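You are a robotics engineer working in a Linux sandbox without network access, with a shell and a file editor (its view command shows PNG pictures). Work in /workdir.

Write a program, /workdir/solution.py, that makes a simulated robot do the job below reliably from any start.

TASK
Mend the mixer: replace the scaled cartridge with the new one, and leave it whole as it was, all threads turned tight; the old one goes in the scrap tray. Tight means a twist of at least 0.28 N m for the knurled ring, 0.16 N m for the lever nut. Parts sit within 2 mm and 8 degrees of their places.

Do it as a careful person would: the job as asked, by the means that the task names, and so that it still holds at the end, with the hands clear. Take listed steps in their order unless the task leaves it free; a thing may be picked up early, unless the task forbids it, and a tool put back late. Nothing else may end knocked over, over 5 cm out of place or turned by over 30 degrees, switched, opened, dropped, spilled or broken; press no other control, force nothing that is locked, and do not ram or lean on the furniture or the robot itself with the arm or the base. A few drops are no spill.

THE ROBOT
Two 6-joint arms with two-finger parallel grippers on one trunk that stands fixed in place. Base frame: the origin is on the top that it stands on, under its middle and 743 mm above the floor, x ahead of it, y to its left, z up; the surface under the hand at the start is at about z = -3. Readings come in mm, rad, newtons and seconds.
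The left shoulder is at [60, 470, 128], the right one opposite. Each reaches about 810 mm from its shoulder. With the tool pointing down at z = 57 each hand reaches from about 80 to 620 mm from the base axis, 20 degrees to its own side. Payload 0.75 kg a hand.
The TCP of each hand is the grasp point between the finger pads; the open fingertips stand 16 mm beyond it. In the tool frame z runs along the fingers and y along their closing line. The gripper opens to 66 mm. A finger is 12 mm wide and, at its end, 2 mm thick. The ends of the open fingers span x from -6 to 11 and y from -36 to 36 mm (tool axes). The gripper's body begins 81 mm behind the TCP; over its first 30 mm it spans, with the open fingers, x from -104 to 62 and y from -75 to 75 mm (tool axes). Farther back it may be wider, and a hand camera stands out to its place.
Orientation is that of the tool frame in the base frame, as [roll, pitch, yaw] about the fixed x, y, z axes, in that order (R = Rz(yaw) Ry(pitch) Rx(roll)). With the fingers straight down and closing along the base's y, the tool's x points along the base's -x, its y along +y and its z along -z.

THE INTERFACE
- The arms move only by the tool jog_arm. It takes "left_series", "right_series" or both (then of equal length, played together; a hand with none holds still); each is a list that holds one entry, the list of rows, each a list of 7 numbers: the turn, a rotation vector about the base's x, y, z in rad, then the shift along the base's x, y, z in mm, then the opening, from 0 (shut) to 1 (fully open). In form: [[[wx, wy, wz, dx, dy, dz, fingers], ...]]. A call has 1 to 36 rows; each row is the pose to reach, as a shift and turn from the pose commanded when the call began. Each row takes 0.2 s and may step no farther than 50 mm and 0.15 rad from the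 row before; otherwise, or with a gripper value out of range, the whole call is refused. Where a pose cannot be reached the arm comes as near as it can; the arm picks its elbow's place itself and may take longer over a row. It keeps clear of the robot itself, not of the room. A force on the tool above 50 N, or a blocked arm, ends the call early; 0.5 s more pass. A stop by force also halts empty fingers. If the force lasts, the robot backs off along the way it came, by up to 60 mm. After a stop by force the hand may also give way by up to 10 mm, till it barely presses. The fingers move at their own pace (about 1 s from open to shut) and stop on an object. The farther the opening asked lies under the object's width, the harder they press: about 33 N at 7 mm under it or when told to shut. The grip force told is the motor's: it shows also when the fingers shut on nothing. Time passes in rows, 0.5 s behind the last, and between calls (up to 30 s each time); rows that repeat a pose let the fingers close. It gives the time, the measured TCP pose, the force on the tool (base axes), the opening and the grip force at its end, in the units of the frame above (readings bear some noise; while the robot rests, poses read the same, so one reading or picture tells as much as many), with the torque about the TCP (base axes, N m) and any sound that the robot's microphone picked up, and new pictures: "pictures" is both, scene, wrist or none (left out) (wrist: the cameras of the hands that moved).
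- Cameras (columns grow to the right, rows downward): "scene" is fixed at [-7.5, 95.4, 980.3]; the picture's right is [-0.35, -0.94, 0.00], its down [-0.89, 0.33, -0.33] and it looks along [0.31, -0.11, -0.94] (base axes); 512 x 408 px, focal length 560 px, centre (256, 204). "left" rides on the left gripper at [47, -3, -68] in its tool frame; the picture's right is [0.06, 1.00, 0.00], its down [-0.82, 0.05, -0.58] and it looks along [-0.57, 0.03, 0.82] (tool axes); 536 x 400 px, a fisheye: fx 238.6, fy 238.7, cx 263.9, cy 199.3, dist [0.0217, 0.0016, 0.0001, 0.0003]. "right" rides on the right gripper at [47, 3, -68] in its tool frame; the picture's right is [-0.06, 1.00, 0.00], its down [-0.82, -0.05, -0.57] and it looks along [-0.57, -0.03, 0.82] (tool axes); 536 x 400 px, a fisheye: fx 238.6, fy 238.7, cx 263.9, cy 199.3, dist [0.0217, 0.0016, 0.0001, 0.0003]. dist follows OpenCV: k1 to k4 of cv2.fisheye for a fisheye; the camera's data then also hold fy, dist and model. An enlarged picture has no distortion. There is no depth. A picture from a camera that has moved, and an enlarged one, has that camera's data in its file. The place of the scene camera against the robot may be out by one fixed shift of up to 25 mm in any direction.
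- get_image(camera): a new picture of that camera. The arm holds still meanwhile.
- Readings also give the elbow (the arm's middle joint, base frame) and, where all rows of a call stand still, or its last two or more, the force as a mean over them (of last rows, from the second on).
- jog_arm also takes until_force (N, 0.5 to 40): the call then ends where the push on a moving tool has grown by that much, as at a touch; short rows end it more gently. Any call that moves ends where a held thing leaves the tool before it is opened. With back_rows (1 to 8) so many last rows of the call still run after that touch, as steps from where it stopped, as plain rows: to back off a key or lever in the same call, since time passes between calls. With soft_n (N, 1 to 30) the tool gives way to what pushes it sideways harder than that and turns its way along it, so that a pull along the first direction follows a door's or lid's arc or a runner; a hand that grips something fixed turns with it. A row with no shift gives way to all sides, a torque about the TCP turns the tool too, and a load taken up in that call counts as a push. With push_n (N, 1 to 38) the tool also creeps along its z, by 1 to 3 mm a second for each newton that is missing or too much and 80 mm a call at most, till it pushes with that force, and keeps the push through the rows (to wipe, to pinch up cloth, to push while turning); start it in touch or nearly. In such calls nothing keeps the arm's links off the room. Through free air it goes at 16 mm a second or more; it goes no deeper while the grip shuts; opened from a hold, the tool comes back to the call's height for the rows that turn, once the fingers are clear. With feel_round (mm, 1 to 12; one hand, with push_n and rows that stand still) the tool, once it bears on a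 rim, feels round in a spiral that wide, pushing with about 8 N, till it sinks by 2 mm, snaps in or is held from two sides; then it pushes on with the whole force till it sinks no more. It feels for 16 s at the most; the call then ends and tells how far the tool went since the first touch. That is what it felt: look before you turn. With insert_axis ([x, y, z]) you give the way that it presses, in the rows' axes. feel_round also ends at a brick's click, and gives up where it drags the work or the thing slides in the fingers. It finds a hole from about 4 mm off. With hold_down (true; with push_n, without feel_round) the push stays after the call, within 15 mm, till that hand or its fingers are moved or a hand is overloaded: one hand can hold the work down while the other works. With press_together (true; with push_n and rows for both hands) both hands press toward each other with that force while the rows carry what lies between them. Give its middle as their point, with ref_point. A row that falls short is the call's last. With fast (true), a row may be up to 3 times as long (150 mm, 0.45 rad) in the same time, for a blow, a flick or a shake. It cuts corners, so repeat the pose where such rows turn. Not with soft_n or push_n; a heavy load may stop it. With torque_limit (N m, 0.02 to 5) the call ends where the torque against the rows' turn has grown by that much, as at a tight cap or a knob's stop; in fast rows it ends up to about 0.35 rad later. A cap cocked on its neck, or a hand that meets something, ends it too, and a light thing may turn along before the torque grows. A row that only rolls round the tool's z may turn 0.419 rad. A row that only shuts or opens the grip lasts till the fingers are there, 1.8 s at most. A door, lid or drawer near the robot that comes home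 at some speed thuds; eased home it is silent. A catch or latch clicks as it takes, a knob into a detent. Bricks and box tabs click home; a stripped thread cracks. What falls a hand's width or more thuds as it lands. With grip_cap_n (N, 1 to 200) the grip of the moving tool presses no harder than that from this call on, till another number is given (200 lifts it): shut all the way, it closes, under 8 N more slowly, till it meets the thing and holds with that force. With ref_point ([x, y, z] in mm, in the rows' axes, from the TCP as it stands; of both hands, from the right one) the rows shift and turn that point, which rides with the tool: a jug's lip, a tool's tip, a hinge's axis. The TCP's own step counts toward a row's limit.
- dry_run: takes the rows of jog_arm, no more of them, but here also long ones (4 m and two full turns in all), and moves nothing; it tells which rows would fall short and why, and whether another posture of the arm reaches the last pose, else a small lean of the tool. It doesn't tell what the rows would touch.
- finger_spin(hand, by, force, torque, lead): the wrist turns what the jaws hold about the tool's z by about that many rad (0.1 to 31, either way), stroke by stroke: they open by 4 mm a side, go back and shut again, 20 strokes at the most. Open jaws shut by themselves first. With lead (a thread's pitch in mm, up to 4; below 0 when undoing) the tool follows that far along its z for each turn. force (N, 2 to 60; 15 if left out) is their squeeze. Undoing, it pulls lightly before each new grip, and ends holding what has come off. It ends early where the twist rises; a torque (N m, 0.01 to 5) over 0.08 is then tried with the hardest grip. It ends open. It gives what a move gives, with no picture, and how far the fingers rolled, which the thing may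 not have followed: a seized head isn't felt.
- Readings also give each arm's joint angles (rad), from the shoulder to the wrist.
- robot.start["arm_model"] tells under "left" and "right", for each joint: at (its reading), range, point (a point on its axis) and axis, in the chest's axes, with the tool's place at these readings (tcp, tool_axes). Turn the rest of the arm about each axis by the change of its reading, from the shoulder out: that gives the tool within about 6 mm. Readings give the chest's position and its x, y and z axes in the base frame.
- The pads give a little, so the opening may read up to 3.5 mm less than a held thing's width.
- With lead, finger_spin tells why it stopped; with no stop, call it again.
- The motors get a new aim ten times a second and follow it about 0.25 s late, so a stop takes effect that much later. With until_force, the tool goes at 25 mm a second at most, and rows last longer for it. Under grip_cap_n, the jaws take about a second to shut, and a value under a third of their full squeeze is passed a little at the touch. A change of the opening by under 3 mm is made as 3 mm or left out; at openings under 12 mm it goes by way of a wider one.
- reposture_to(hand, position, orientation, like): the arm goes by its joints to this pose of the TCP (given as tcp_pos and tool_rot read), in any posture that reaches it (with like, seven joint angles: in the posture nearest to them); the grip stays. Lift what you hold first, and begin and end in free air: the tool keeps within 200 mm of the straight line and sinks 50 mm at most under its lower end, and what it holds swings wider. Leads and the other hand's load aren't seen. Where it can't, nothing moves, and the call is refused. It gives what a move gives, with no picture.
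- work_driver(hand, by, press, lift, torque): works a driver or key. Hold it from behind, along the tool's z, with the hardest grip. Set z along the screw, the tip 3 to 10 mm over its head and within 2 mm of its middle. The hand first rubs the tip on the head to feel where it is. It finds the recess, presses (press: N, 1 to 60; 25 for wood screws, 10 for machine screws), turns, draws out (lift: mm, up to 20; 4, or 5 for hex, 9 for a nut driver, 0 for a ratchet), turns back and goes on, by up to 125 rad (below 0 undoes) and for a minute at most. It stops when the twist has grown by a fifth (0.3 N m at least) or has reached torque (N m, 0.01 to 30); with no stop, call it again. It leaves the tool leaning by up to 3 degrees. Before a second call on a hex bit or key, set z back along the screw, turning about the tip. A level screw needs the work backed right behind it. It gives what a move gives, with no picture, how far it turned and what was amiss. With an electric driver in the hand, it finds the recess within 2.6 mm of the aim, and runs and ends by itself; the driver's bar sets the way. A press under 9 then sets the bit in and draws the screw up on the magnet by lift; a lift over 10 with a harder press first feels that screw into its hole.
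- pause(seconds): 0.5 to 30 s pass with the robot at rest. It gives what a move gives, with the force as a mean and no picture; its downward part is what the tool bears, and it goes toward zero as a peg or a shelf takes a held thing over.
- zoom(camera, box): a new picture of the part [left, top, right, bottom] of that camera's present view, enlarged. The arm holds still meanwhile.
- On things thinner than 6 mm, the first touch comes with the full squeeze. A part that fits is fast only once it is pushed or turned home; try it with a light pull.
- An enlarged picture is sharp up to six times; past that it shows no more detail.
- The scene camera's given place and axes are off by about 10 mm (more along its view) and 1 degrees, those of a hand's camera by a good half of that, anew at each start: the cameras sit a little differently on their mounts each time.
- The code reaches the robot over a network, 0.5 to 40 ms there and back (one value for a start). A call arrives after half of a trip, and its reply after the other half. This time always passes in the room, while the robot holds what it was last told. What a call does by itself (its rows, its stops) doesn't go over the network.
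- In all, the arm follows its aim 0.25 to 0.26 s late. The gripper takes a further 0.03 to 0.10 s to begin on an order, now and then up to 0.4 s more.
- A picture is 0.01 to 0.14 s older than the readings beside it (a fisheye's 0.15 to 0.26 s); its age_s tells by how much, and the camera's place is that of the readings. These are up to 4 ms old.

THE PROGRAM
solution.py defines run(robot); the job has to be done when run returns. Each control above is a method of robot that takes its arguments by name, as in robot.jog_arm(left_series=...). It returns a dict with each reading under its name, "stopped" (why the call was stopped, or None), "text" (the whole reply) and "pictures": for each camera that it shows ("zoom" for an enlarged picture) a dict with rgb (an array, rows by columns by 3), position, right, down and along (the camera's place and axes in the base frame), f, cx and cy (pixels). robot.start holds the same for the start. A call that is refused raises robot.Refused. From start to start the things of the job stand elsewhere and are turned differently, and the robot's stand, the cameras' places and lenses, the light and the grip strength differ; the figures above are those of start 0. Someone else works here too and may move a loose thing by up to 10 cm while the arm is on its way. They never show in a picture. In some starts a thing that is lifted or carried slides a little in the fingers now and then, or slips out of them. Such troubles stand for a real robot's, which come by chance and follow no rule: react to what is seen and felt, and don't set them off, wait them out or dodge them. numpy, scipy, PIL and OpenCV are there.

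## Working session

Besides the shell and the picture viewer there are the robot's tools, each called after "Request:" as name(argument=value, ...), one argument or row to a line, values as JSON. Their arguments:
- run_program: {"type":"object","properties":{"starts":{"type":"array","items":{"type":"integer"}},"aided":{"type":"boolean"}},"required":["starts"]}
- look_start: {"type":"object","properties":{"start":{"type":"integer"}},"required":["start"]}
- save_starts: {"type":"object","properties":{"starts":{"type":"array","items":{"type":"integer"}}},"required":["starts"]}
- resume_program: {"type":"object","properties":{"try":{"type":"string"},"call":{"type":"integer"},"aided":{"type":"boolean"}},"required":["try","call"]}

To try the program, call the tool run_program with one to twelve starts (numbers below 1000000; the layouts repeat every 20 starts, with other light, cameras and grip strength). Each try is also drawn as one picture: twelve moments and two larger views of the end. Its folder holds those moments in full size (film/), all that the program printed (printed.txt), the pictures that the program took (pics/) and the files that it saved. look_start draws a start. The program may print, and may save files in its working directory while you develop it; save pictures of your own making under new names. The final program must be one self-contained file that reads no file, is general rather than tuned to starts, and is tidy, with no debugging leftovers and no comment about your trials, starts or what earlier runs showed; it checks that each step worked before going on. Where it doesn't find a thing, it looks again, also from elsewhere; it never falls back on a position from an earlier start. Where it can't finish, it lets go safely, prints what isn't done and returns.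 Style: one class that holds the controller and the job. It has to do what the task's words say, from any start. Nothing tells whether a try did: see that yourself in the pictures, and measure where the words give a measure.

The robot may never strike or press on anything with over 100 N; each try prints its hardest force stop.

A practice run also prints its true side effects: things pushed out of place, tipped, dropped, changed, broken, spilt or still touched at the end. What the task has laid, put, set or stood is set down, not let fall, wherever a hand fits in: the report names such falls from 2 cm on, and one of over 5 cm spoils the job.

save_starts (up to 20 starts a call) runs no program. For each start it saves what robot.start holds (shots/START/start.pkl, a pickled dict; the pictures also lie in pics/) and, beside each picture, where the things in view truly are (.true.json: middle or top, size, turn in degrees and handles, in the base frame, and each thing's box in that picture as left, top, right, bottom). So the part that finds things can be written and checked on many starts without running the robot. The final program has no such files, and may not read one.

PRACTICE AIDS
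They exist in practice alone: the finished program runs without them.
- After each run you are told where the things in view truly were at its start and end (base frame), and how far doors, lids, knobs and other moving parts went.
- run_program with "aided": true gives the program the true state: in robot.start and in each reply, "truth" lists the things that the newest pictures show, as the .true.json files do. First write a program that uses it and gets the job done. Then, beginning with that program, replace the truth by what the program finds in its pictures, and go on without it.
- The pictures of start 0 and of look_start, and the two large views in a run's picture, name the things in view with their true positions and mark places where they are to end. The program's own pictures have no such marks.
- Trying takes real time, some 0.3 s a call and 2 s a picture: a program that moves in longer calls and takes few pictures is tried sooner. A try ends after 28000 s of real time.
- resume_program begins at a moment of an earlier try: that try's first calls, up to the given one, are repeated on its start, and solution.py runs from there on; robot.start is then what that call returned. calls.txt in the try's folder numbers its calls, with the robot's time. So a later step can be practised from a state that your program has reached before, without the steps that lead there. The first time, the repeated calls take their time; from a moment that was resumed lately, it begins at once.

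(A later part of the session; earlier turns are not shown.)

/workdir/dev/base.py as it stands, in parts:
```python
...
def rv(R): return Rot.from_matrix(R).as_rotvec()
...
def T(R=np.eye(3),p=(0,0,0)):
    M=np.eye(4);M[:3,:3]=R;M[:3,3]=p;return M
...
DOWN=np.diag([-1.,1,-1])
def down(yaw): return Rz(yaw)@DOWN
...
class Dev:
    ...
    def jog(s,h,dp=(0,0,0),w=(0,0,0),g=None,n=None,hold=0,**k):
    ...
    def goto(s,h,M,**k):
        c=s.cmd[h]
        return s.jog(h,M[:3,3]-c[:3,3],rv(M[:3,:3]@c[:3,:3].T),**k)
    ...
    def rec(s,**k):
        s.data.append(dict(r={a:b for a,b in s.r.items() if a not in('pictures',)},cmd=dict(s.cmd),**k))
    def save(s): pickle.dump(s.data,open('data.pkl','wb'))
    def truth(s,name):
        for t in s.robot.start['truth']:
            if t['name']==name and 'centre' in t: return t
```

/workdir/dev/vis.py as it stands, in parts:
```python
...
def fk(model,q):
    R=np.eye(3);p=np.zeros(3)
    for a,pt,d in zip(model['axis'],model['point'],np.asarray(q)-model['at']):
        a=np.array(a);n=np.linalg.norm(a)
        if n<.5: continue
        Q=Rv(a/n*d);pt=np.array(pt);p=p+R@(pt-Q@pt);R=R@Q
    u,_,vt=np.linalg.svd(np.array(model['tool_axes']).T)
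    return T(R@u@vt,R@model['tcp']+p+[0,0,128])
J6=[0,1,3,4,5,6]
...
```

View /workdir/m.png

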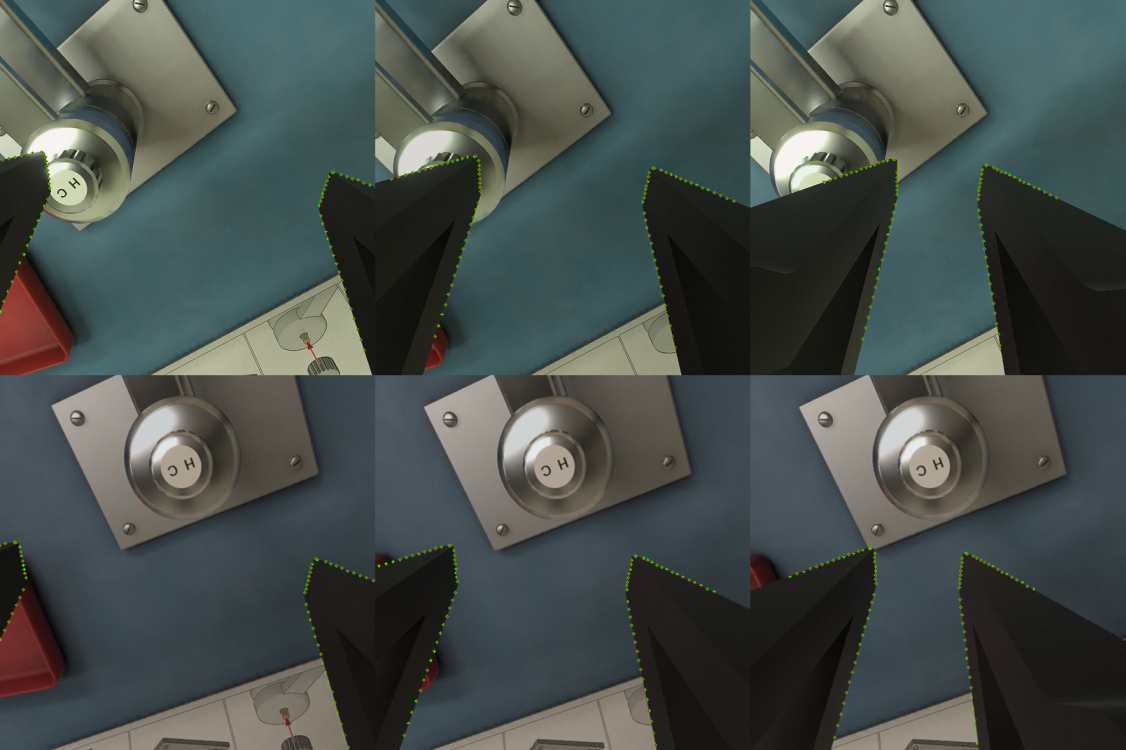

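```bash
cd /workdir; cat > solution.py <<'E'
import sys; sys.path.insert(0,'/workdir/dev')
from vis import *
def run(robot):
    d=Dev(robot);h='left';model=robot.start['arm_model'][h]
    t=d.truth('dome cover');c=np.array(t['centre']);c[2]=230
    d.goto(h,T(DOWN,c))
    q=np.array(d.r['left_joint angles']);qc=q.copy()
    for j,step in zip(J6,(3,3,4,6,6,6)):
        for s in [1]*8+[-1]*14+[1]*10:
            A=fk(model,qc);qc[j]+=s*step*1e-3;B=fk(model,qc)
            d.jog(h,B[:3,3]-A[:3,3],rv(B[:3,:3]@A[:3,:3].T))
            d.rec(j=j,qc=qc.copy())
    d.save()
E
```

```text
(no output)
```

Request:
run_program(
  starts=[0,1,5],
  aided=true,
)

```text
start 0: the program ran to its end; ended at 137 s after 193 calls; force stops 0; side effects: none; picture: runs/005_start0/film.png
truly, at the start (base frame, mm): new cartridge middle [203.0, -136.0, 41.0], turned -110.0 degrees; mixer lever middle [250.0, 59.0, 138.0], turned -93.0 degrees; dome cover middle [282.0, 57.0, 116.0], turned -93.0 degrees; lever nut middle [282.0, 57.0, 151.0], turned -93.0 degrees; scrap tray top [331.0, -168.0, 1.0], turned -111.0 degrees; scrap tray middle [331.0, -168.0, 12.0], turned -111.0 degrees; leaflet middle [606.0, 2.0, 130.0], turned -98.0 degrees
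truly, at the end (base frame, mm): new cartridge middle [203.0, -136.0, 41.0], turned -110.0 degrees; mixer lever middle [250.0, 59.0, 138.0], turned -93.0 degrees; dome cover middle [282.0, 57.0, 116.0], turned -93.0 degrees; lever nut middle [282.0, 57.0, 151.0], turned -93.0 degrees; scrap tray top [331.0, -168.0, 1.0], turned -111.0 degrees; scrap tray middle [331.0, -168.0, 12.0], turned -111.0 degrees; leaflet middle [606.0, 2.0, 130.0], turned -98.0 degrees

start 1: the program ran to its end; ended at 139 s after 193 calls; force stops 0; side effects: none; picture: runs/005_start1/film.png
truly, at the start (base frame, mm): new cartridge middle [253.0, 282.0, 42.0], turned -60.0 degrees; mixer lever middle [148.0, 188.0, 137.0], turned -77.0 degrees; dome cover middle [179.0, 195.0, 117.0], turned -77.0 degrees; lever nut middle [179.0, 195.0, 154.0], turned 36.0 degrees; scrap tray top [163.0, -92.0, 2.0], turned 79.0 degrees; leaflet middle [500.0, 350.0, 131.0], turned -87.0 degrees
truly, at the end (base frame, mm): new cartridge middle [253.0, 282.0, 42.0], turned -60.0 degrees; mixer lever middle [148.0, 188.0, 137.0], turned -77.0 degrees; dome cover middle [179.0, 195.0, 117.0], turned -77.0 degrees; lever nut middle [179.0, 195.0, 154.0], turned 36.0 degrees; scrap tray top [163.0, -92.0, 2.0], turned 79.0 degrees; scrap tray middle [163.0, -92.0, 13.0], turned 79.0 degrees; leaflet middle [500.0, 350.0, 131.0], turned -87.0 degrees

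start 5: the program ran to its end; ended at 137 s after 193 calls; force stops 0; side effects: none; picture: runs/005_start5/film.png
truly, at the start (base frame, mm): new cartridge middle [273.0, -53.0, 42.0], turned -56.0 degrees; mixer lever middle [288.0, 76.0, 139.0], turned -85.0 degrees; dome cover middle [321.0, 79.0, 117.0], turned -85.0 degrees; lever nut middle [321.0, 79.0, 153.0], turned 29.0 degrees; scrap tray top [459.0, -159.0, 3.0], turned -158.0 degrees; leaflet middle [547.0, 210.0, 131.0], turned -84.0 degrees; scrap tray middle [459.0, -159.0, 14.0], turned -158.0 degrees
truly, at the end (base frame, mm): new cartridge middle [273.0, -53.0, 42.0], turned -56.0 degrees; mixer lever middle [288.0, 76.0, 139.0], turned -85.0 degrees; dome cover middle [321.0, 79.0, 117.0], turned -85.0 degrees; lever nut middle [321.0, 79.0, 153.0], turned 29.0 degrees; scrap tray top [459.0, -159.0, 3.0], turned -158.0 degrees; leaflet middle [547.0, 210.0, 131.0], turned -84.0 degrees; scrap tray middle [459.0, -159.0, 14.0], turned -158.0 degrees
```

```bash
cd /workdir/dev; cat > plot.py <<'E'
import numpy as np, cv2
def plot(series,w=330,h=240,title=''):
    im=np.full((h,w,3),255,np.uint8)
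    X=np.concatenate([s[0] for s in series]);Y=np.concatenate([s[1] for s in series])
    x0,x1,y0,y1=X.min(),X.max()+1e-9,Y.min(),Y.max()+1e-9
    f=lambda x,y:(int(35+(x-x0)/(x1-x0)*(w-45)),int(h-20-(y-y0)/(y1-y0)*(h-40)))
    cols=[(200,0,0),(0,150,0),(0,0,220),(0,150,200),(150,0,150),(0,0,0)]
    if y0<0<y1: cv2.line(im,f(x0,0),f(x1,0),(200,200,200))
    for k,(x,y) in enumerate(series):
        p=[f(a,b) for a,b in zip(x,y)]
        for a,b in zip(p,p[1:]): cv2.line(im,a,b,cols[k%6],1,cv2.LINE_AA)
        for a in p: cv2.circle(im,a,2,cols[k%6],-1)
    for t,p in((f'{y1:.3g}',(0,24)),(f'{y0:.3g}',(0,h-20)),(f'{x0:.3g}',(30,h-5)),(f'{x1:.3g}',(w-40,h-5)),(title,(60,12))): cv2.putText(im,t,p,0,.4,(0,0,0),1,cv2.LINE_AA)
    return im
E
cat > t9.py <<'E'
from vis import *
from plot import plot
rows=[[],[],[]]
for j in J6:
    S=[[],[],[]]
    for st in(0,1,5):
        s0=pickle.load(open(f'../shots/{st}/start.pkl','rb'));model=s0['arm_model']['left']
        D=[d for d in pickle.load(open(f'../runs/005_start{st}/data.pkl','rb')) if d['j']==j]
        qc=np.array([d['qc'][j] for d in D])*1e3;q=np.array([d['r']['left_joint angles'][j] for d in D])*1e3
        tau=[]
        for d in D:
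            qq=np.array(d['r']['left_joint angles']);A=fk(model,qq);qq[j]+=1e-5;B=fk(model,qq)
            tau.append(-((B[:3,3]-A[:3,3])@d['r']['left_ft_force']/1000+rv(B[:3,:3]@A[:3,:3].T)@d['r']['left_torque'])/1e-5)
        S[0].append((qc-qc[0],q-q[0]));S[1].append((qc-q,np.array(tau)));S[2].append((np.arange(len(q)),np.array(tau)))
        print(j,st,'Kp',np.polyfit(qc-q,tau,1)[0].round(4)*1000,end=' | ')
    for k in range(3): rows[k].append(plot(S[k],title=f'j{j} '+['q vs cmd','tau vs lag','tau'][k]))
cv2.imwrite('../m.png',np.vstack([np.hstack(r) for r in rows]))
E
python3 t9.py
```

```text
0 0 Kp 23.3 | 0 1 Kp 11.700000000000001 | 0 5 Kp 14.6 | 1 0 Kp 26.700000000000003 | 1 1 Kp 43.8 | 1 5 Kp 16.2 | 3 0 Kp 203.2 | 3 1 Kp 196.39999999999998 | 3 5 Kp 210.5 | 4 0 Kp 13.6 | 4 1 Kp 7.8 | 4 5 Kp 15.299999999999999 | 5 0 Kp 94.60000000000001 | 5 1 Kp 59.8 | 5 5 Kp 51.0 | 6 0 Kp 1.4 | 6 1 Kp 1.1 | 6 5 Kp 1.9 | 
```

View /workdir/m.png

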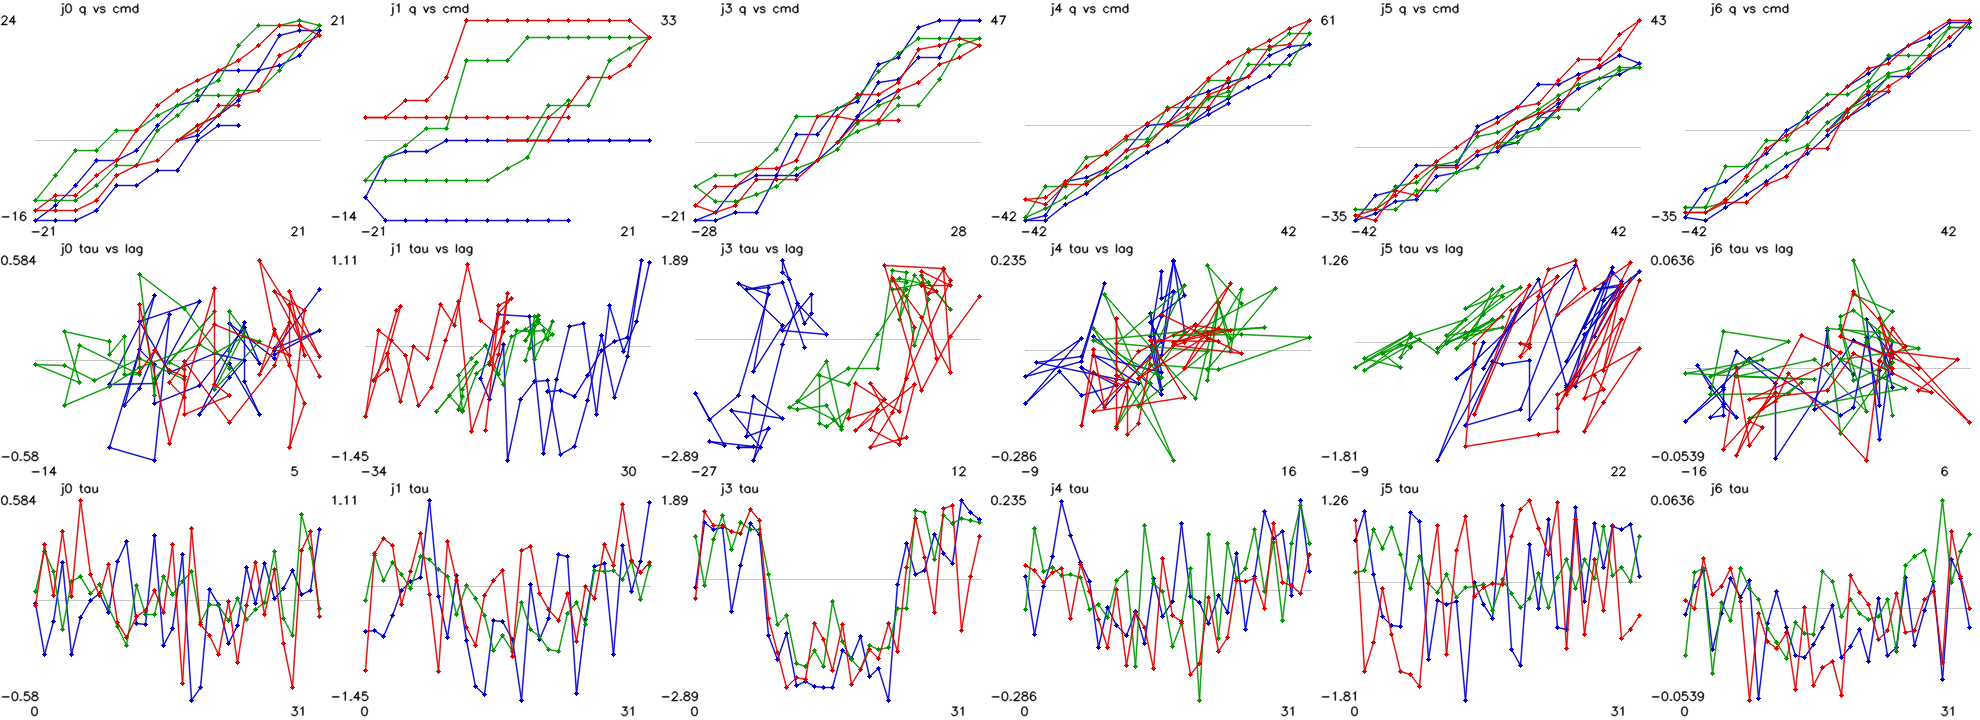

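```bash
mkdir -p /workdir/src; cd /workdir/src; cat > a_geom.py <<'E'
"""Replace the cartridge of a mixer tap and put the tap together again.

Lengths are in mm, angles in rad. A pose is a 4 x 4 matrix.
"""
import cv2
import numpy as np
from scipy.optimize import least_squares
from scipy.spatial.transform import Rotation

X, Y, Z = np.eye(3)
DOWN = np.diag([-1.0, 1.0, -1.0])
JOINTS = [0, 1, 3, 4, 5, 6]
STICTION = np.array([2.5, 12.0, 4.0, 3.0, 3.0, 4.0]) * 1e-3
OPENING = 66.0
TIP = 16.0


# ---------------------------------------------------------------- geometry

def turn(w):
    return Rotation.from_rotvec(w).as_matrix()


def rotvec(rot):
    return Rotation.from_matrix(rot).as_rotvec()


def pose(rot=np.eye(3), at=(0, 0, 0)):
    m = np.eye(4)
    m[:3, :3], m[:3, 3] = rot, at
    return m


def inverse(m):
    return pose(m[:3, :3].T, -m[:3, :3].T @ m[:3, 3])


def apply(m, points):
    return np.asarray(points, float) @ m[:3, :3].T + m[:3, 3]


def nudge(m, x):
    """The pose turned by x[:3] (in 0.01 rad) and shifted by x[3:6], in its own axes."""
    return m @ pose(turn(np.asarray(x[:3]) / 100), x[3:6])


def upright(at, yaw=0.0):
    return pose(turn(Z * yaw), at)


def pointing_down(at, yaw=0.0):
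    return pose(turn(Z * yaw) @ DOWN, at)


def heading(m):
    """The yaw of a pose; it serves for upright things and for a tool that points down."""
    return np.arctan2(-m[0, 1], m[1, 1])


def wrap(angle, period=2 * np.pi):
    return (angle + period / 2) % period - period / 2


def unit(v):
    return v / (np.linalg.norm(v, axis=-1, keepdims=True) + 1e-12)


def orthonormal(columns):
    u, _, vt = np.linalg.svd(np.array(columns, float).T)
    return u @ vt


def forward(arm, q):
    """The tool's pose at these joint angles, and its Jacobian (shift, then turn)."""
    m, axes, points = pose(at=arm["chest"]), [], []
    for axis, point, rot in zip(arm["axes"], arm["points"], turn(arm["axes"] * (q - arm["at"])[:, None])):
        axes.append(m[:3, :3] @ axis)
        points.append(apply(m, point))
        m = m @ pose(rot, point - rot @ point)
    m = m @ arm["tool"]
    return m, np.hstack([np.cross(axes, m[:3, 3] - points), axes]).T


def difference(goal, now):
    return np.r_[goal[:3, 3] - now[:3, 3], rotvec(goal[:3, :3] @ now[:3, :3].T)]


def joints_for(arm, goal, q):
    """The joint angles next to q that give this pose, and by how many mm they miss it."""
    weight = np.array([1, 1, 1, 200, 200, 200])
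    for _ in range(40):
        now, jac = forward(arm, q)
        miss = difference(goal, now) * weight
        if np.linalg.norm(miss) < 1e-3:
            break
        jac = jac * weight[:, None]
        step = np.linalg.solve(jac.T @ jac + 4 * np.eye(6), jac.T @ miss)
        q = np.clip(q + step * min(1, 0.4 / (abs(step).max() + 1e-12)), *arm["range"].T)
    return q, np.linalg.norm(miss)


# ---------------------------------------------------------------- pictures

def project(pic, points):
    """Pixels of points given in the camera's axes."""
    x, y, z = np.moveaxis(np.asarray(points, float), -1, 0)
    if pic.get("model") == "fisheye":
        r = np.hypot(x, y) + 1e-9
        angle = np.arctan2(r, z)
        scale = angle * np.polyval([*pic["dist"][::-1], 1], angle ** 2) / r
    else:
        scale = 1 / np.maximum(z, 1e-3)
    return np.stack([pic["f"] * x * scale + pic["cx"], pic.get("fy", pic["f"]) * y * scale + pic["cy"]], -1)


def sight_lines(pic, pixels):
    """Directions, in the camera's axes, that these pixels look along."""
    pixels = np.asarray(pixels, float)
    x = (pixels[..., 0] - pic["cx"]) / pic["f"]
    y = (pixels[..., 1] - pic["cy"]) / pic.get("fy", pic["f"])
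    if pic.get("model") != "fisheye":
        return unit(np.stack([x, y, np.ones_like(x)], -1))
    angle = r = np.hypot(x, y) + 1e-9
    for _ in range(6):
        angle = r / np.polyval([*pic["dist"][::-1], 1], angle ** 2)
    return np.stack([x / r * np.sin(angle), y / r * np.sin(angle), np.cos(angle)], -1)


def given_pose(pic):
    return pose(orthonormal([pic["right"], pic["down"], pic["along"]]), pic["position"])


def sample(image, pixels):
    """The image at these pixels; NaN outside of it."""
    pixels = np.asarray(pixels, np.float32)
    flat = pixels.reshape(-1, 2) - 0.5
    padded = np.resize(flat, (-(-len(flat) // 1024), 1024, 2))
    values = cv2.remap(image, padded, None, cv2.INTER_LINEAR, borderValue=(np.nan,) * 4)
    return values.reshape(-1, *image.shape[2:])[:len(flat)].reshape(pixels.shape[:-1] + image.shape[2:])


def smooth(pic, sigma=0.8):
    return cv2.GaussianBlur(pic["rgb"].astype(np.float32), (0, 0), sigma)


def blueness(rgb):
    return (rgb[..., 2] - rgb[..., 0]) / (rgb[..., 2] + rgb[..., 0] + 12)


def outline(pic, m, points, along, outward):
    """Pixels and outward pixel normals of edge points of a thing at pose m in the camera's axes."""
    pixels = project(pic, apply(m, points))
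    tangent = project(pic, apply(m, points + 0.1 * along)) - pixels
    normal = unit(tangent[..., ::-1] * [-1, 1])
    side = ((project(pic, apply(m, points + 0.1 * outward)) - pixels) * normal).sum(-1)
    return pixels, normal * np.where(side < 0, -1, 1)[..., None]


def find_edges(image, pixels, normals, reach):
    """The steepest step on each normal, and its strength: a rise in a plain image, any in colour."""
    steps = np.arange(-reach - 0.5, reach + 0.6, 0.5)
    line = pixels[:, None] + normals[:, None] * steps[:, None]
    side = (normals[:, ::-1] * [-1, 1])[:, None]
    profile = np.mean([sample(image, line + k * side) for k in (-1.5, 0, 1.5)], 0)
    slope = profile[:, 2:] - profile[:, :-2]
    if slope.ndim == 3:
        slope = np.linalg.norm(slope, axis=2)
    seen = ~np.isnan(slope).any(1)
    slope = np.nan_to_num(slope)
    best = np.clip(slope.argmax(1), 1, slope.shape[1] - 2)
    before, peak, after = (slope[np.arange(len(slope)), best + k] for k in (-1, 0, 1))
    fine = np.clip(0.5 * (before - after) / np.minimum(before - 2 * peak + after, -1e-6), -1, 1)
    return pixels + normals * (steps[best + 1] + 0.5 * fine)[:, None], peak * seen


def circle(radius, height, count=48):
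    """Points, tangents and outward directions of a level circle round the z axis."""
    angle = np.arange(count) * 2 * np.pi / count
    outward = np.stack([np.cos(angle), np.sin(angle), 0 * angle], -1)
    return outward * radius + Z * height, np.cross(Z, outward), outward


def grid(span, step):
    """Level shifts within a square."""
    s = np.arange(-span, span + step / 2, step)
    return np.stack([*np.meshgrid(s, s), np.zeros((len(s), len(s)))], -1).reshape(-1, 3)

E
cat > b_vis.py <<'E'

# ---------------------------------------------------------------- the fingers and the mixer

FINGER_OUTLINE = np.array([[12.05, 12, -6.9], [7.7, 1.55, 16], [7.7, 0, 16], [-2.42, 0, 16.2], [-15.64, 3.68, -20]])
PLATE = np.array([55.1, 80.1, 8.4])
DISC_RADIUS, DISC_HEIGHT = 7.4, 161.8


def finger_outline(gap):
    """Points, tangents and outward directions of both fingers' silhouettes, in the tool's axes."""
    points, along, outward = [], [], []
    corners = FINGER_OUTLINE + Y * (gap / 2 - 0.07)
    for i, count, out in ((0, 14, X + Y), (2, 8, -Y), (3, 16, -Y)):
        share = np.linspace(0, 1, count + 2)[1:-1, None]
        for mirror in ([1, 1, 1], [1, -1, 1]):
            points.append((corners[i] + (corners[i + 1] - corners[i]) * share) * mirror)
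            along.append(np.tile(unit(corners[i + 1] - corners[i]) * mirror, (count, 1)))
            outward.append(np.tile(out * mirror, (count, 1)))
    return np.vstack(points), np.vstack(along), np.vstack(outward)


def fit_mount(shots, given):
    """The camera's pose on the tool, from (picture, finger gap) pairs, and the share of edges that agree."""
    grays = [np.log(smooth(pic).mean(2) + 10) for pic, _ in shots]
    shifts = np.concatenate([grid(12, 1.0) + Z * z for z in np.arange(-14, 14.1, 1.5)]) @ given[:3, :3].T
    score = 0
    for (pic, gap), gray in zip(shots, grays):
        points, along, outward = (a[::2] for a in finger_outline(gap))
        normals = outline(pic, inverse(given), points, along, outward)[1]
        pixels = project(pic, apply(inverse(given), points - shifts[:, None]))
        soft = cv2.GaussianBlur(gray, (0, 0), 3)
        rise = sample(soft, pixels + 6 * normals) - sample(soft, pixels - 6 * normals)
        score = score + np.clip(np.nan_to_num(rise), -0.7, 0.7).sum(1)
    x = np.r_[0, 0, 0, shifts[score.argmax()] @ given[:3, :3]]
    for reach in (12, 6, 3):
        found = []
        for (pic, gap), gray in zip(shots, grays):
            points, along, outward = finger_outline(gap)
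            pixels, normals = outline(pic, inverse(nudge(given, x)), points, along, outward)
            edges, strength = find_edges(gray, pixels, normals, reach)
            edges = find_edges(np.exp(gray), edges, normals, 2)[0]
            found.append((pic, *(a[strength > 0.04] for a in (points, edges, normals))))

        def misses(x):
            m = inverse(nudge(given, x))
            return np.concatenate([((project(pic, apply(m, p)) - e) * n).sum(1) for pic, p, e, n in found]
                                  + [x[:3] / 3, x[3:] / 30])
        fit = least_squares(misses, x, loss="soft_l1", f_scale=reach / 6)
        x = fit.x
    return nudge(given, x), (abs(fit.fun[:-6]) < 1).sum() / (len(points) * len(shots))


def plate_outline(eye, count=28):
    """Points, tangents and outward directions of the base plate's rim that the mixer does not hide."""
    points, outward = [], []
    for out in (X, -X, Y, -Y):
        half, side = abs(out) @ PLATE, np.cross(Z, out)
        slant = unit(np.array([half - 1 - eye @ out, eye[2] - PLATE[2]]))
        height = PLATE[2] - 1 if slant[0] > 0 else 1
        length = np.linspace(-1, 1, count)[:, None] * (abs(side) @ PLATE - 4)
        points.append(out * (half - 1 + slant[1]) + Z * (height + slant[0]) + side * length)
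        outward.append(np.tile(out, (count, 1)))
    points, outward = np.vstack(points), np.vstack(outward)
    x, y, z = np.moveaxis(points + (eye - points) * np.linspace(0, 150 / eye[2], 30)[:, None, None], -1, 0)
    seen = ~((np.hypot(x, y) < 27) | ((x < 0) & (x > -130) & (abs(y) < 16) & (z > 40))).any(0)
    return points[seen], np.cross(Z, outward[seen]), outward[seen]


def plate_edges(pic, m, reach):
    points, along, outward = plate_outline(inverse(m)[:3, 3])
    pixels, normals = outline(pic, m, points, along, outward)
    scale = pic["f"] / np.linalg.norm(m[:3, 3])
    edges, strength = find_edges(blueness(smooth(pic)), pixels, normals, max(2, reach * scale))
    good = strength > max(0.008, 0.3 * np.percentile(strength, 70))
    return points[good], edges[good], normals[good] / scale


def search_plate(pic, m, span):
    """The plate's pose, shifted and turned in its own plane to where its rim shows best."""
    points, _, outward = plate_outline(inverse(m)[:3, 3], 14)
    blue = blueness(smooth(pic, 1.2 * pic["f"] / np.linalg.norm(m[:3, 3])))
    shifts, best = grid(span, 1.5), (-np.inf, m)
    for yaw in np.radians(np.linspace(-1, 1, 7) * span / 4):
        for lift in np.linspace(-1, 1, 3) * span / 3:
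            trial = m @ upright(Z * lift, yaw)
            outer, inner = (sample(blue, project(pic, apply(trial, points + k * outward + shifts[:, None])))
                            for k in (2.5, -2.5))
            score = np.clip(np.nan_to_num(outer - inner), -0.12, 0.12).sum(1)
            if score.max() > best[0]:
                best = score.max(), trial @ pose(at=shifts[score.argmax()])
    return best[1]


def search_circle(pic, m, radius, height, span):
    """The level shift and the scale at which a circle lies best on edges, and how well (0 to 1)."""
    gray = smooth(pic, 1.0).mean(2)
    slope = np.dstack([cv2.Sobel(gray, -1, 1, 0), cv2.Sobel(gray, -1, 0, 1)]) / 8
    shifts, best = grid(span, 0.3), (-1, None, None)
    for scale in (0.92, 0.96, 1, 1.04, 1.08):
        points, along, outward = circle(radius * scale, height, 32)
        normals = outline(pic, m, points, along, outward)[1]
        g = sample(slope, project(pic, apply(m, points + shifts[:, None])))
        score = np.nan_to_num((g * normals).sum(-1) ** 2 / ((g * g).sum(-1) + 4)).mean(1)
        if score.max() > best[0]:
            best = score.max(), shifts[score.argmax()], scale
    return best


def fit_mixer(pic, m, span):
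    """The whole mixer's pose in the camera's axes, from its plate and the disc on its nut, or None."""
    m = search_plate(pic, m, span)
    score, shift, scale = search_circle(pic, m, DISC_RADIUS, DISC_HEIGHT, min(span, 14))
    if score < 0.7:
        return None
    points, along, outward = circle(DISC_RADIUS * scale, DISC_HEIGHT)
    pixels, normals = outline(pic, m, points + shift, along, outward)
    disc = (circle(DISC_RADIUS, DISC_HEIGHT)[0], find_edges(smooth(pic), pixels, normals, 3)[0],
            normals * np.linalg.norm(m[:3, 3]) / pic["f"])
    for reach in (5, 2.5, 1.5):
        points, edges, normals = (np.vstack(a) for a in zip(plate_edges(pic, m, reach), disc))
        fit = least_squares(lambda x: ((project(pic, apply(nudge(m, x), points)) - edges) * normals).sum(1),
                            np.zeros(6), loss="soft_l1" if reach > 3 else "cauchy", f_scale=reach / 6)
        m = nudge(m, fit.x)
    return m if (abs(fit.fun[:-48]) < 0.5).sum() > 40 else None


def fit_plate(pic, m, span):
    """The plate's pose in the camera's axes, with the tilt of m kept, or None."""
    m = search_plate(pic, m, span)
    for reach in (3, 1.5):
        points, edges, normals = plate_edges(pic, m, reach)
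        if len(points) < 20:
            return None
        fit = least_squares(lambda x: np.r_[((project(pic, apply(nudge(m, np.r_[0, 0, x]), points)) - edges)
                                             * normals).sum(1), x / 30], np.zeros(4), loss="cauchy", f_scale=reach / 6)
        m = nudge(m, np.r_[0, 0, fit.x])
    agreeing = fit.jac[:-4][abs(fit.fun[:-4]) < 0.5]
    spread = np.diag(np.linalg.inv(agreeing.T @ agreeing + 1e-6 * np.eye(4)))
    return m if len(agreeing) > 20 and spread[1:3].max() < 1.0 else None

E
cat > c_ctl.py <<'E'

# ---------------------------------------------------------------- the job

class MixerRepair:
    """Controls both arms and carries out the repair."""

    def __init__(self, robot):
        self.robot = robot
        self.now = robot.start
        self.lens, self.arm, self.given_mount, self.mount = {}, {}, {}, {}
        self.offset, self.drift, self.lag, self.opening = {}, {}, {}, {}
        for hand in ("left", "right"):
            model = robot.start["arm_model"][hand]
            self.arm[hand] = {
                "chest": np.array(robot.start["chest position"]),
                "at": np.array(model["at"])[JOINTS], "range": np.array(model["range"])[JOINTS],
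                "axes": unit(np.array(model["axis"])[JOINTS]), "points": np.array(model["point"])[JOINTS],
                "tool": pose(orthonormal(model["tool_axes"]), model["tcp"])}
            self.lens[hand] = robot.start["pictures"][hand]
            self.given_mount[hand] = inverse(self.read_tool(hand)) @ given_pose(self.lens[hand])
            self.mount[hand] = self.given_mount[hand]
            self.offset[hand], self.lag[hand], self.drift[hand] = np.zeros(6), np.zeros(6), np.zeros(3)
            self.opening[hand] = 1.0
        self.mixer = None

    # ------------------------------------------------------------ where the tool is

    def read_tool(self, hand):
        return pose(Rotation.from_euler("xyz", self.now[hand + "_tool_rot"]).as_matrix(), self.now[hand + "_tcp_pos"])

    def joints(self, hand, read=None):
        """The motors' angles, taken from the read pose, which has more digits."""
        read = self.read_tool(hand) if read is None else read
        return joints_for(self.arm[hand], read, np.array(self.now[hand + "_joint angles"])[JOINTS])[0]

    def tool(self, hand, read=None):
        """The tool's true pose."""
        return pose(at=self.drift[hand]) @ forward(self.arm[hand], self.joints(hand, read) + self.offset[hand])[0]

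    def gap(self, hand):
        return self.now[hand + "_finger_gap"]

    def solve(self, hand, goal):
        """The motors' angles for a true pose, and by how many mm they miss it."""
        arm, q = self.arm[hand], self.joints(hand) + self.offset[hand]
        now = self.tool(hand)
        bearing = [np.arctan2(*(m[:3, 3] - arm["points"][0])[1::-1]) for m in (now, goal)]
        swing = wrap(bearing[1] - bearing[0])
        q[0] += swing * arm["axes"][0, 2]
        roll = (wrap(heading(goal) - heading(now)) - swing) * np.sign(arm["axes"][5, 2])
        q[5] = wrap(q[5] + roll)
        q, miss = joints_for(arm, pose(at=-self.drift[hand]) @ goal, q)
        return q - self.offset[hand], miss

    # ------------------------------------------------------------ moving

    def jog(self, hand, rows, **options):
        """Play rows of a turn and a shift, and keep track of how far each joint trails its command."""
        before = self.joints(hand)
        rows = [[*map(float, row), self.opening[hand]] for row in rows]
        self.now = self.robot.jog_arm(**{hand + "_series": [rows]}, **options)
        return self.joints(hand) - before

    def move_joints(self, hand, step, speed=30.0, **options):
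        """Change the command by these joint angles, on a straight line for the tool."""
        arm, q = self.arm[hand], self.joints(hand) + self.lag[hand]
        start, end = forward(arm, q)[0], forward(arm, q + step)[0]
        shift = end[:3, 3] - start[:3, 3]
        roll = step[0] * arm["axes"][0, 2] + step[5] * np.sign(arm["axes"][5, 2])
        roll += wrap(heading(end) - heading(start) - roll)
        lean = rotvec(turn(-Z * roll) @ end[:3, :3] @ start[:3, :3].T)
        count = int(np.ceil(max(np.linalg.norm(shift) / speed, (abs(roll) + np.linalg.norm(lean)) / 0.11, 1e-6)))
        share = np.linspace(0, 1, count + 1)
        share = share - 0.3 * np.sin(2 * np.pi * share) / (2 * np.pi)
        path = [pose(turn(Z * roll * s) @ turn(lean * s), shift * s) for s in share]
        moved = np.zeros(6)
        for first in range(0, count, 20):
            rows = [np.roll(difference(m, path[first]), 3) for m in path[first + 1:first + 21]]
            moved += self.jog(hand, rows, **options)
            if self.now["stopped"]:
                break
        trailing = np.where(abs(moved) > 2 * STICTION, np.sign(moved) * STICTION, self.lag[hand] + step - moved)
        self.lag[hand] = np.clip(trailing, -STICTION, STICTION)

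    def move(self, hand, goal, speed=30.0, **options):
        """Go straight to a true pose, with an allowance for the joints' friction."""
        step = self.solve(hand, goal)[0] - self.joints(hand)
        allowance = np.where(abs(step) > STICTION / 4, np.sign(step) * STICTION - self.lag[hand], 0)
        self.move_joints(hand, step + allowance, speed, **options)

    def settle(self, hand, goal, within=0.5, height=1.0, point=Z * TIP, tries=14):
        """Correct the tool till a point that rides with it is at its goal; the sticky shoulder is spared."""
        for _ in range(tries):
            now = self.tool(hand)
            arm = now[:3, :3] @ point
            miss = np.r_[apply(goal, point) - apply(now, point), difference(goal, now)[3:]]
            lean = np.linalg.norm(miss[3:5])
            if np.linalg.norm(miss[:2]) < within and abs(miss[2]) < height and lean < 0.014 and abs(miss[5]) < 0.014:
                return True
            step = self.solve(hand, goal)[0] - self.joints(hand)
            jac = forward(self.arm[hand], self.joints(hand))[1]
            jac[:3] += np.cross(jac[3:].T, arm).T
            if abs(step[1]) < 0.007:
                weight = np.array([1, 1, 0.5, 20, 20, 20])
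                step = np.insert(np.linalg.lstsq(np.delete(jac, 1, 1) * weight[:, None], miss * weight, rcond=None)[0], 1, 0)
            matters = abs(step) * np.maximum(np.linalg.norm(jac[:3], axis=0), 40) > within / 3
            allowance = 0.7 * (np.sign(step) * STICTION - self.lag[hand])
            self.move_joints(hand, (step + allowance) * matters)
        return False

    def fingers(self, hand, gap, **options):
        self.opening[hand] = float(np.clip(gap / OPENING, 0, 1))
        self.jog(hand, [np.zeros(6)] * 2, **options)

    # ------------------------------------------------------------ looking

    def with_pose(self, hand, pic):
        """The picture with its camera's true pose, and the motors' angles when it was taken."""
        read = given_pose(pic) @ inverse(self.given_mount[hand])
        return dict(pic, pose=self.tool(hand, read) @ self.mount[hand], joints=self.joints(hand, read))

    def wide(self, hand):
        return self.with_pose(hand, self.robot.get_image(camera=hand)["pictures"][hand])

    def close_up(self, hand, points, margin=6):
        """An enlarged picture that holds these points."""
        pixels = project(self.lens[hand], apply(inverse(self.tool(hand) @ self.mount[hand]), points))
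        size = np.array(self.lens[hand]["rgb"].shape[1::-1])
        low = np.clip(pixels.min(0) - margin, 0, size - 20)
        high = np.clip(pixels.max(0) + margin, low + 20, size)
        box = [int(v) for v in (*low, *high)]
        return self.with_pose(hand, self.robot.zoom(camera=hand, box=box)["pictures"]["zoom"])

    def rest(self):
        self.now = self.robot.pause(seconds=0.5)

    # ------------------------------------------------------------ calibration

    def calibrate_camera(self, hand):
        """Find how the camera sits on the hand from the outline of the fingers."""
        shots = []
        for gap in (24, 54):
            self.fingers(hand, gap)
            self.rest()
            shots.append((self.close_up(hand, apply(self.tool(hand), finger_outline(gap)[0]), 18), self.gap(hand)))
        self.fingers(hand, OPENING)
        mount, share = fit_mount(shots, self.given_mount[hand])
        if share > 0.5:
            self.mount[hand] = mount
        return share > 0.5

    def plate_corners(self):
        return apply(self.mixer, [[x * PLATE[0], y * PLATE[1], PLATE[2]] for x in (-1, 1) for y in (-1, 1)])

    def fit_arm(self, hand, views, mount):
        """Fit the joints' offsets, the camera's mount and the mixer's place to views of the mixer."""
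        marks = np.array([[0, 0, 0], [0, 0, DISC_HEIGHT], [0, 80, 0]])
        tips = apply(inverse(mount), [[0, -30, TIP], [0, 30, TIP]])

        def misses(x):
            camera, mixer = nudge(mount, x[6:12]), nudge(self.mixer, np.r_[0, 0, x[12:]])
            seen = [apply(forward(self.arm[hand], q + x[:6] / 100)[0] @ camera @ m, marks) - apply(mixer, marks)
                    for q, m in views]
            return np.r_[np.ravel(seen), x[:6] / 6, x[6:9] / 0.6, np.ravel(apply(camera, tips) - apply(mount, tips)) * 3]
        x = least_squares(misses, np.r_[self.offset[hand] * 100, np.zeros(10)], loss="soft_l1", f_scale=0.5).x
        self.offset[hand], self.mount[hand] = x[:6] / 100, nudge(mount, x[6:12])
        self.mixer = nudge(self.mixer, np.r_[0, 0, x[12:]])

    def calibrate_arm(self, hand):
        """Look at the mixer from several poses, to learn how the arm's readings err."""
        views, mount = [], self.mount[hand]
        for x, y, z, yaw in ((0, 0, 245, 0), (0, 0, 215, 0), (0, 0, 215, -1.6), (-10, 0, 215, -3.1), (-40, 20, 250, -2.6),
                             (30, 60, 260, 0.5), (50, -20, 225, 0), (0, -45, 225, -0.5), (0, 0, 200, 0)):
            self.move(hand, self.mixer @ pointing_down([x, y, z], yaw))
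            self.rest()
            span = 8 if len(views) > 1 else 30
            pic = self.close_up(hand, np.vstack([self.plate_corners(), apply(self.mixer, circle(14, DISC_HEIGHT)[0])]), span)
            seen = fit_mixer(pic, inverse(pic["pose"]) @ self.mixer, span)
            if seen is not None:
                views.append((pic["joints"], seen))
                self.fit_arm(hand, views, mount)
        return len(views) >= 4

    def check_drift(self, hand):
        """Take out what error is left at this pose, by the plate's rim."""
        self.rest()
        pic = self.close_up(hand, self.plate_corners(), 8)
        seen = fit_plate(pic, inverse(pic["pose"]) @ self.mixer, 4.5)
        if seen is not None:
            self.drift[hand] = self.drift[hand] + self.mixer[:3, 3] - (pic["pose"] @ seen)[:3, 3]
        return seen is not None
E
cat > ../build.sh <<'E'
#!/bin/bash
cd /workdir; cat src/[a-z]_*.py > dev/mixer.py
E
chmod +x ../build.sh; ../build.sh
cat > ../dev/harness.py <<'E'
"""Development wrapper: logs calls, keeps checkpoints and pictures."""
import sys,pickle,time,traceback,copy,os
import mixer
from mixer import *
np.set_printoptions(precision=2,suppress=True,linewidth=220)
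LOG=open('log.txt','w')
def log(*a): print(*a,file=LOG,flush=True)
class Spy:
    def __init__(s,robot,n=0): s._r=robot;s.start=robot.start;s.Refused=robot.Refused;s.n=n;s.truth={};s.hist=[];s._t(robot.start)
    def _t(s,r):
        for t in r.get('truth') or []:
            if 'centre' in t: s.truth[t['name']]=t
    def __getattr__(s,name):
        f=getattr(s._r,name)
        def g(**k):
            s.n+=1
            r=f(**k);s._t(r)
            s.hist.append((s.n,name,k,{a:b for a,b in r.items() if a!='pictures'}))
            if name not in('jog_arm','zoom','pause','get_image') or r.get('stopped') or any(o in k for o in('push_n','until_force','torque_limit','soft_n')):
                extra=[l for l in r['text'].split('\n') if not l.startswith(('left_','right_','chest','time_s','left joints','right joints','truth'))]
                log(f'  [{s.n}]',name,{a:b for a,b in k.items() if 'series' not in a},'stopped:',r.get('stopped'),'|',' / '.join(extra)[:400])
            return r
        return g
def state(job): return {k:copy.deepcopy(v) for k,v in job.__dict__.items() if k not in('robot','now') and not callable(v)}
def checkpoint(job,name):
    pickle.dump((job.robot.n,state(job),{a:b for a,b in job.now.items() if a!='pictures'}),open(f'cp_{name}.pkl','wb'));log('== checkpoint',name,'call',job.robot.n,'t',job.now['time_s'])
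def restore(robot,path,cls=None):
    n,st,now=pickle.load(open(path,'rb'));cls=cls or MixerRepair
    job=cls.__new__(cls);job.__dict__.update(st);job.robot=Spy(robot,n);job.now=robot.start if 'left_tcp_pos' in robot.start else now
    return job
def rel(job,h='left'):
    m=inverse(job.mixer)@job.tool(h);w=rotvec(m[:3,:3]@(turn(Z*heading(m))@DOWN).T)
    return f"tip {apply(m,Z*TIP).round(1)} tilt {np.degrees(w[:2]).round(1)} yaw {np.degrees(heading(m)):.1f} gap {job.gap(h)} grip {job.now[h+'_grip_force']} F {job.now[h+'_ft_force']} Tz {job.now[h+'_torque'][2]}"
SHOTS=[]
def keep(pic,tag,**k):
    SHOTS.append(dict(tag=tag,pic=pic,**k));pickle.dump(SHOTS,open('shots.pkl','wb'))
    cv2.imwrite(f's{len(SHOTS):02d}_{tag}.png',pic['rgb'][...,::-1])
def scene_zoom(job,P,tag,margin=4):
    sc=job.__dict__.get('scene') or job.robot.start['pictures']['scene']
    uv=project(sc,apply(inverse(given_pose(sc)),P));lo=uv.min(0)-margin;hi=uv.max(0)+margin
    keep(job.robot.zoom(camera='scene',box=[int(v) for v in(*np.maximum(lo,0),*np.minimum(hi,[512,408]))])['pictures']['zoom'],tag)
E
cat > ../solution.py <<'E'
import sys; sys.path.insert(0,'/workdir/dev')
from harness import *
def run(robot):
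    job=MixerRepair(Spy(robot));h='left';job.scene=robot.start['pictures']['scene']
    t=job.robot.truth['dome cover'];job.mixer=upright([*t['centre'][:2],t['foot_top_z'][0]-108],np.radians(t['yaw']+90));W=job.mixer
    t0=time.time()
    log(job.calibrate_camera(h),job.mount[h][:3,3],time.time()-t0)
    f=job.fit_arm
    def g(*a):
        f(*a);log(len(a[1]),np.degrees(job.offset[h]),job.mount[h][:3,3],job.mixer[:3,3]-W[:3,3],np.degrees(heading(job.mixer)-heading(W)).round(1))
    job.fit_arm=g
    log(job.calibrate_arm(h),time.time()-t0)
    checkpoint(job,'cal')
    rng=np.random.default_rng(0)
    for i in range(10):
        goal=job.mixer@pointing_down([*rng.uniform(-15,15,2),rng.uniform(190,230)],rng.uniform(-.5,.5))
        job.move(h,goal);e=difference(goal,job.tool(h));n=job.robot.n
        ok=job.settle(h,goal);n=job.robot.n-n;e2=difference(goal,job.tool(h))
        job.drift[h]=np.zeros(3);ok2=job.check_drift(h)
        log('after move',e[:3],np.degrees(e[3:]),'settle',ok,n,e2[:3],np.degrees(e2[3:]),'drift',ok2,job.drift[h])
    log(time.time()-t0)
E
```

```text
(no output)
```

Request:
run_program(
  starts=[5,6],
  aided=true,
)

```text
start 5: the program ran to its end; ended at 124 s after 150 calls; force stops 0; side effects: none; picture: runs/006_start5/film.png
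truly, at the start (base frame, mm): new cartridge middle [273.0, -53.0, 42.0], turned -56.0 degrees; mixer lever middle [288.0, 76.0, 139.0], turned -85.0 degrees; dome cover middle [321.0, 79.0, 117.0], turned -85.0 degrees; lever nut middle [321.0, 79.0, 153.0], turned 29.0 degrees; scrap tray top [459.0, -159.0, 3.0], turned -158.0 degrees; leaflet middle [547.0, 210.0, 131.0], turned -84.0 degrees; scrap tray middle [459.0, -159.0, 14.0], turned -158.0 degrees
truly, at the end (base frame, mm): new cartridge middle [273.0, -53.0, 42.0], turned -56.0 degrees; mixer lever middle [288.0, 76.0, 139.0], turned -85.0 degrees; dome cover middle [321.0, 79.0, 117.0], turned -85.0 degrees; lever nut middle [321.0, 79.0, 153.0], turned 29.0 degrees; scrap tray top [459.0, -159.0, 3.0], turned -158.0 degrees; leaflet middle [547.0, 210.0, 131.0], turned -84.0 degrees; scrap tray middle [459.0, -159.0, 14.0], turned -158.0 degrees

start 6: the program ran to its end; ended at 97 s after 108 calls; force stops 0; side effects: none; picture: runs/006_start6/film.png
truly, at the start (base frame, mm): new cartridge middle [172.0, -131.0, 41.0], turned -110.0 degrees; mixer lever middle [202.0, 122.0, 139.0], turned -83.0 degrees; dome cover middle [235.0, 126.0, 117.0], turned -83.0 degrees; lever nut middle [235.0, 126.0, 152.0], turned -83.0 degrees; scrap tray top [335.0, -112.0, 2.0], turned -92.0 degrees; scrap tray middle [335.0, -112.0, 13.0], turned -92.0 degrees; leaflet middle [552.0, 114.0, 131.0], turned -81.0 degrees
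truly, at the end (base frame, mm): new cartridge middle [172.0, -131.0, 41.0], turned -110.0 degrees; mixer lever middle [202.0, 122.0, 139.0], turned -83.0 degrees; dome cover middle [235.0, 126.0, 117.0], turned -83.0 degrees; lever nut middle [235.0, 126.0, 152.0], turned -83.0 degrees; scrap tray top [335.0, -112.0, 2.0], turned -92.0 degrees; scrap tray middle [335.0, -112.0, 13.0], turned -92.0 degrees; leaflet middle [552.0, 114.0, 131.0], turned -81.0 degrees
```

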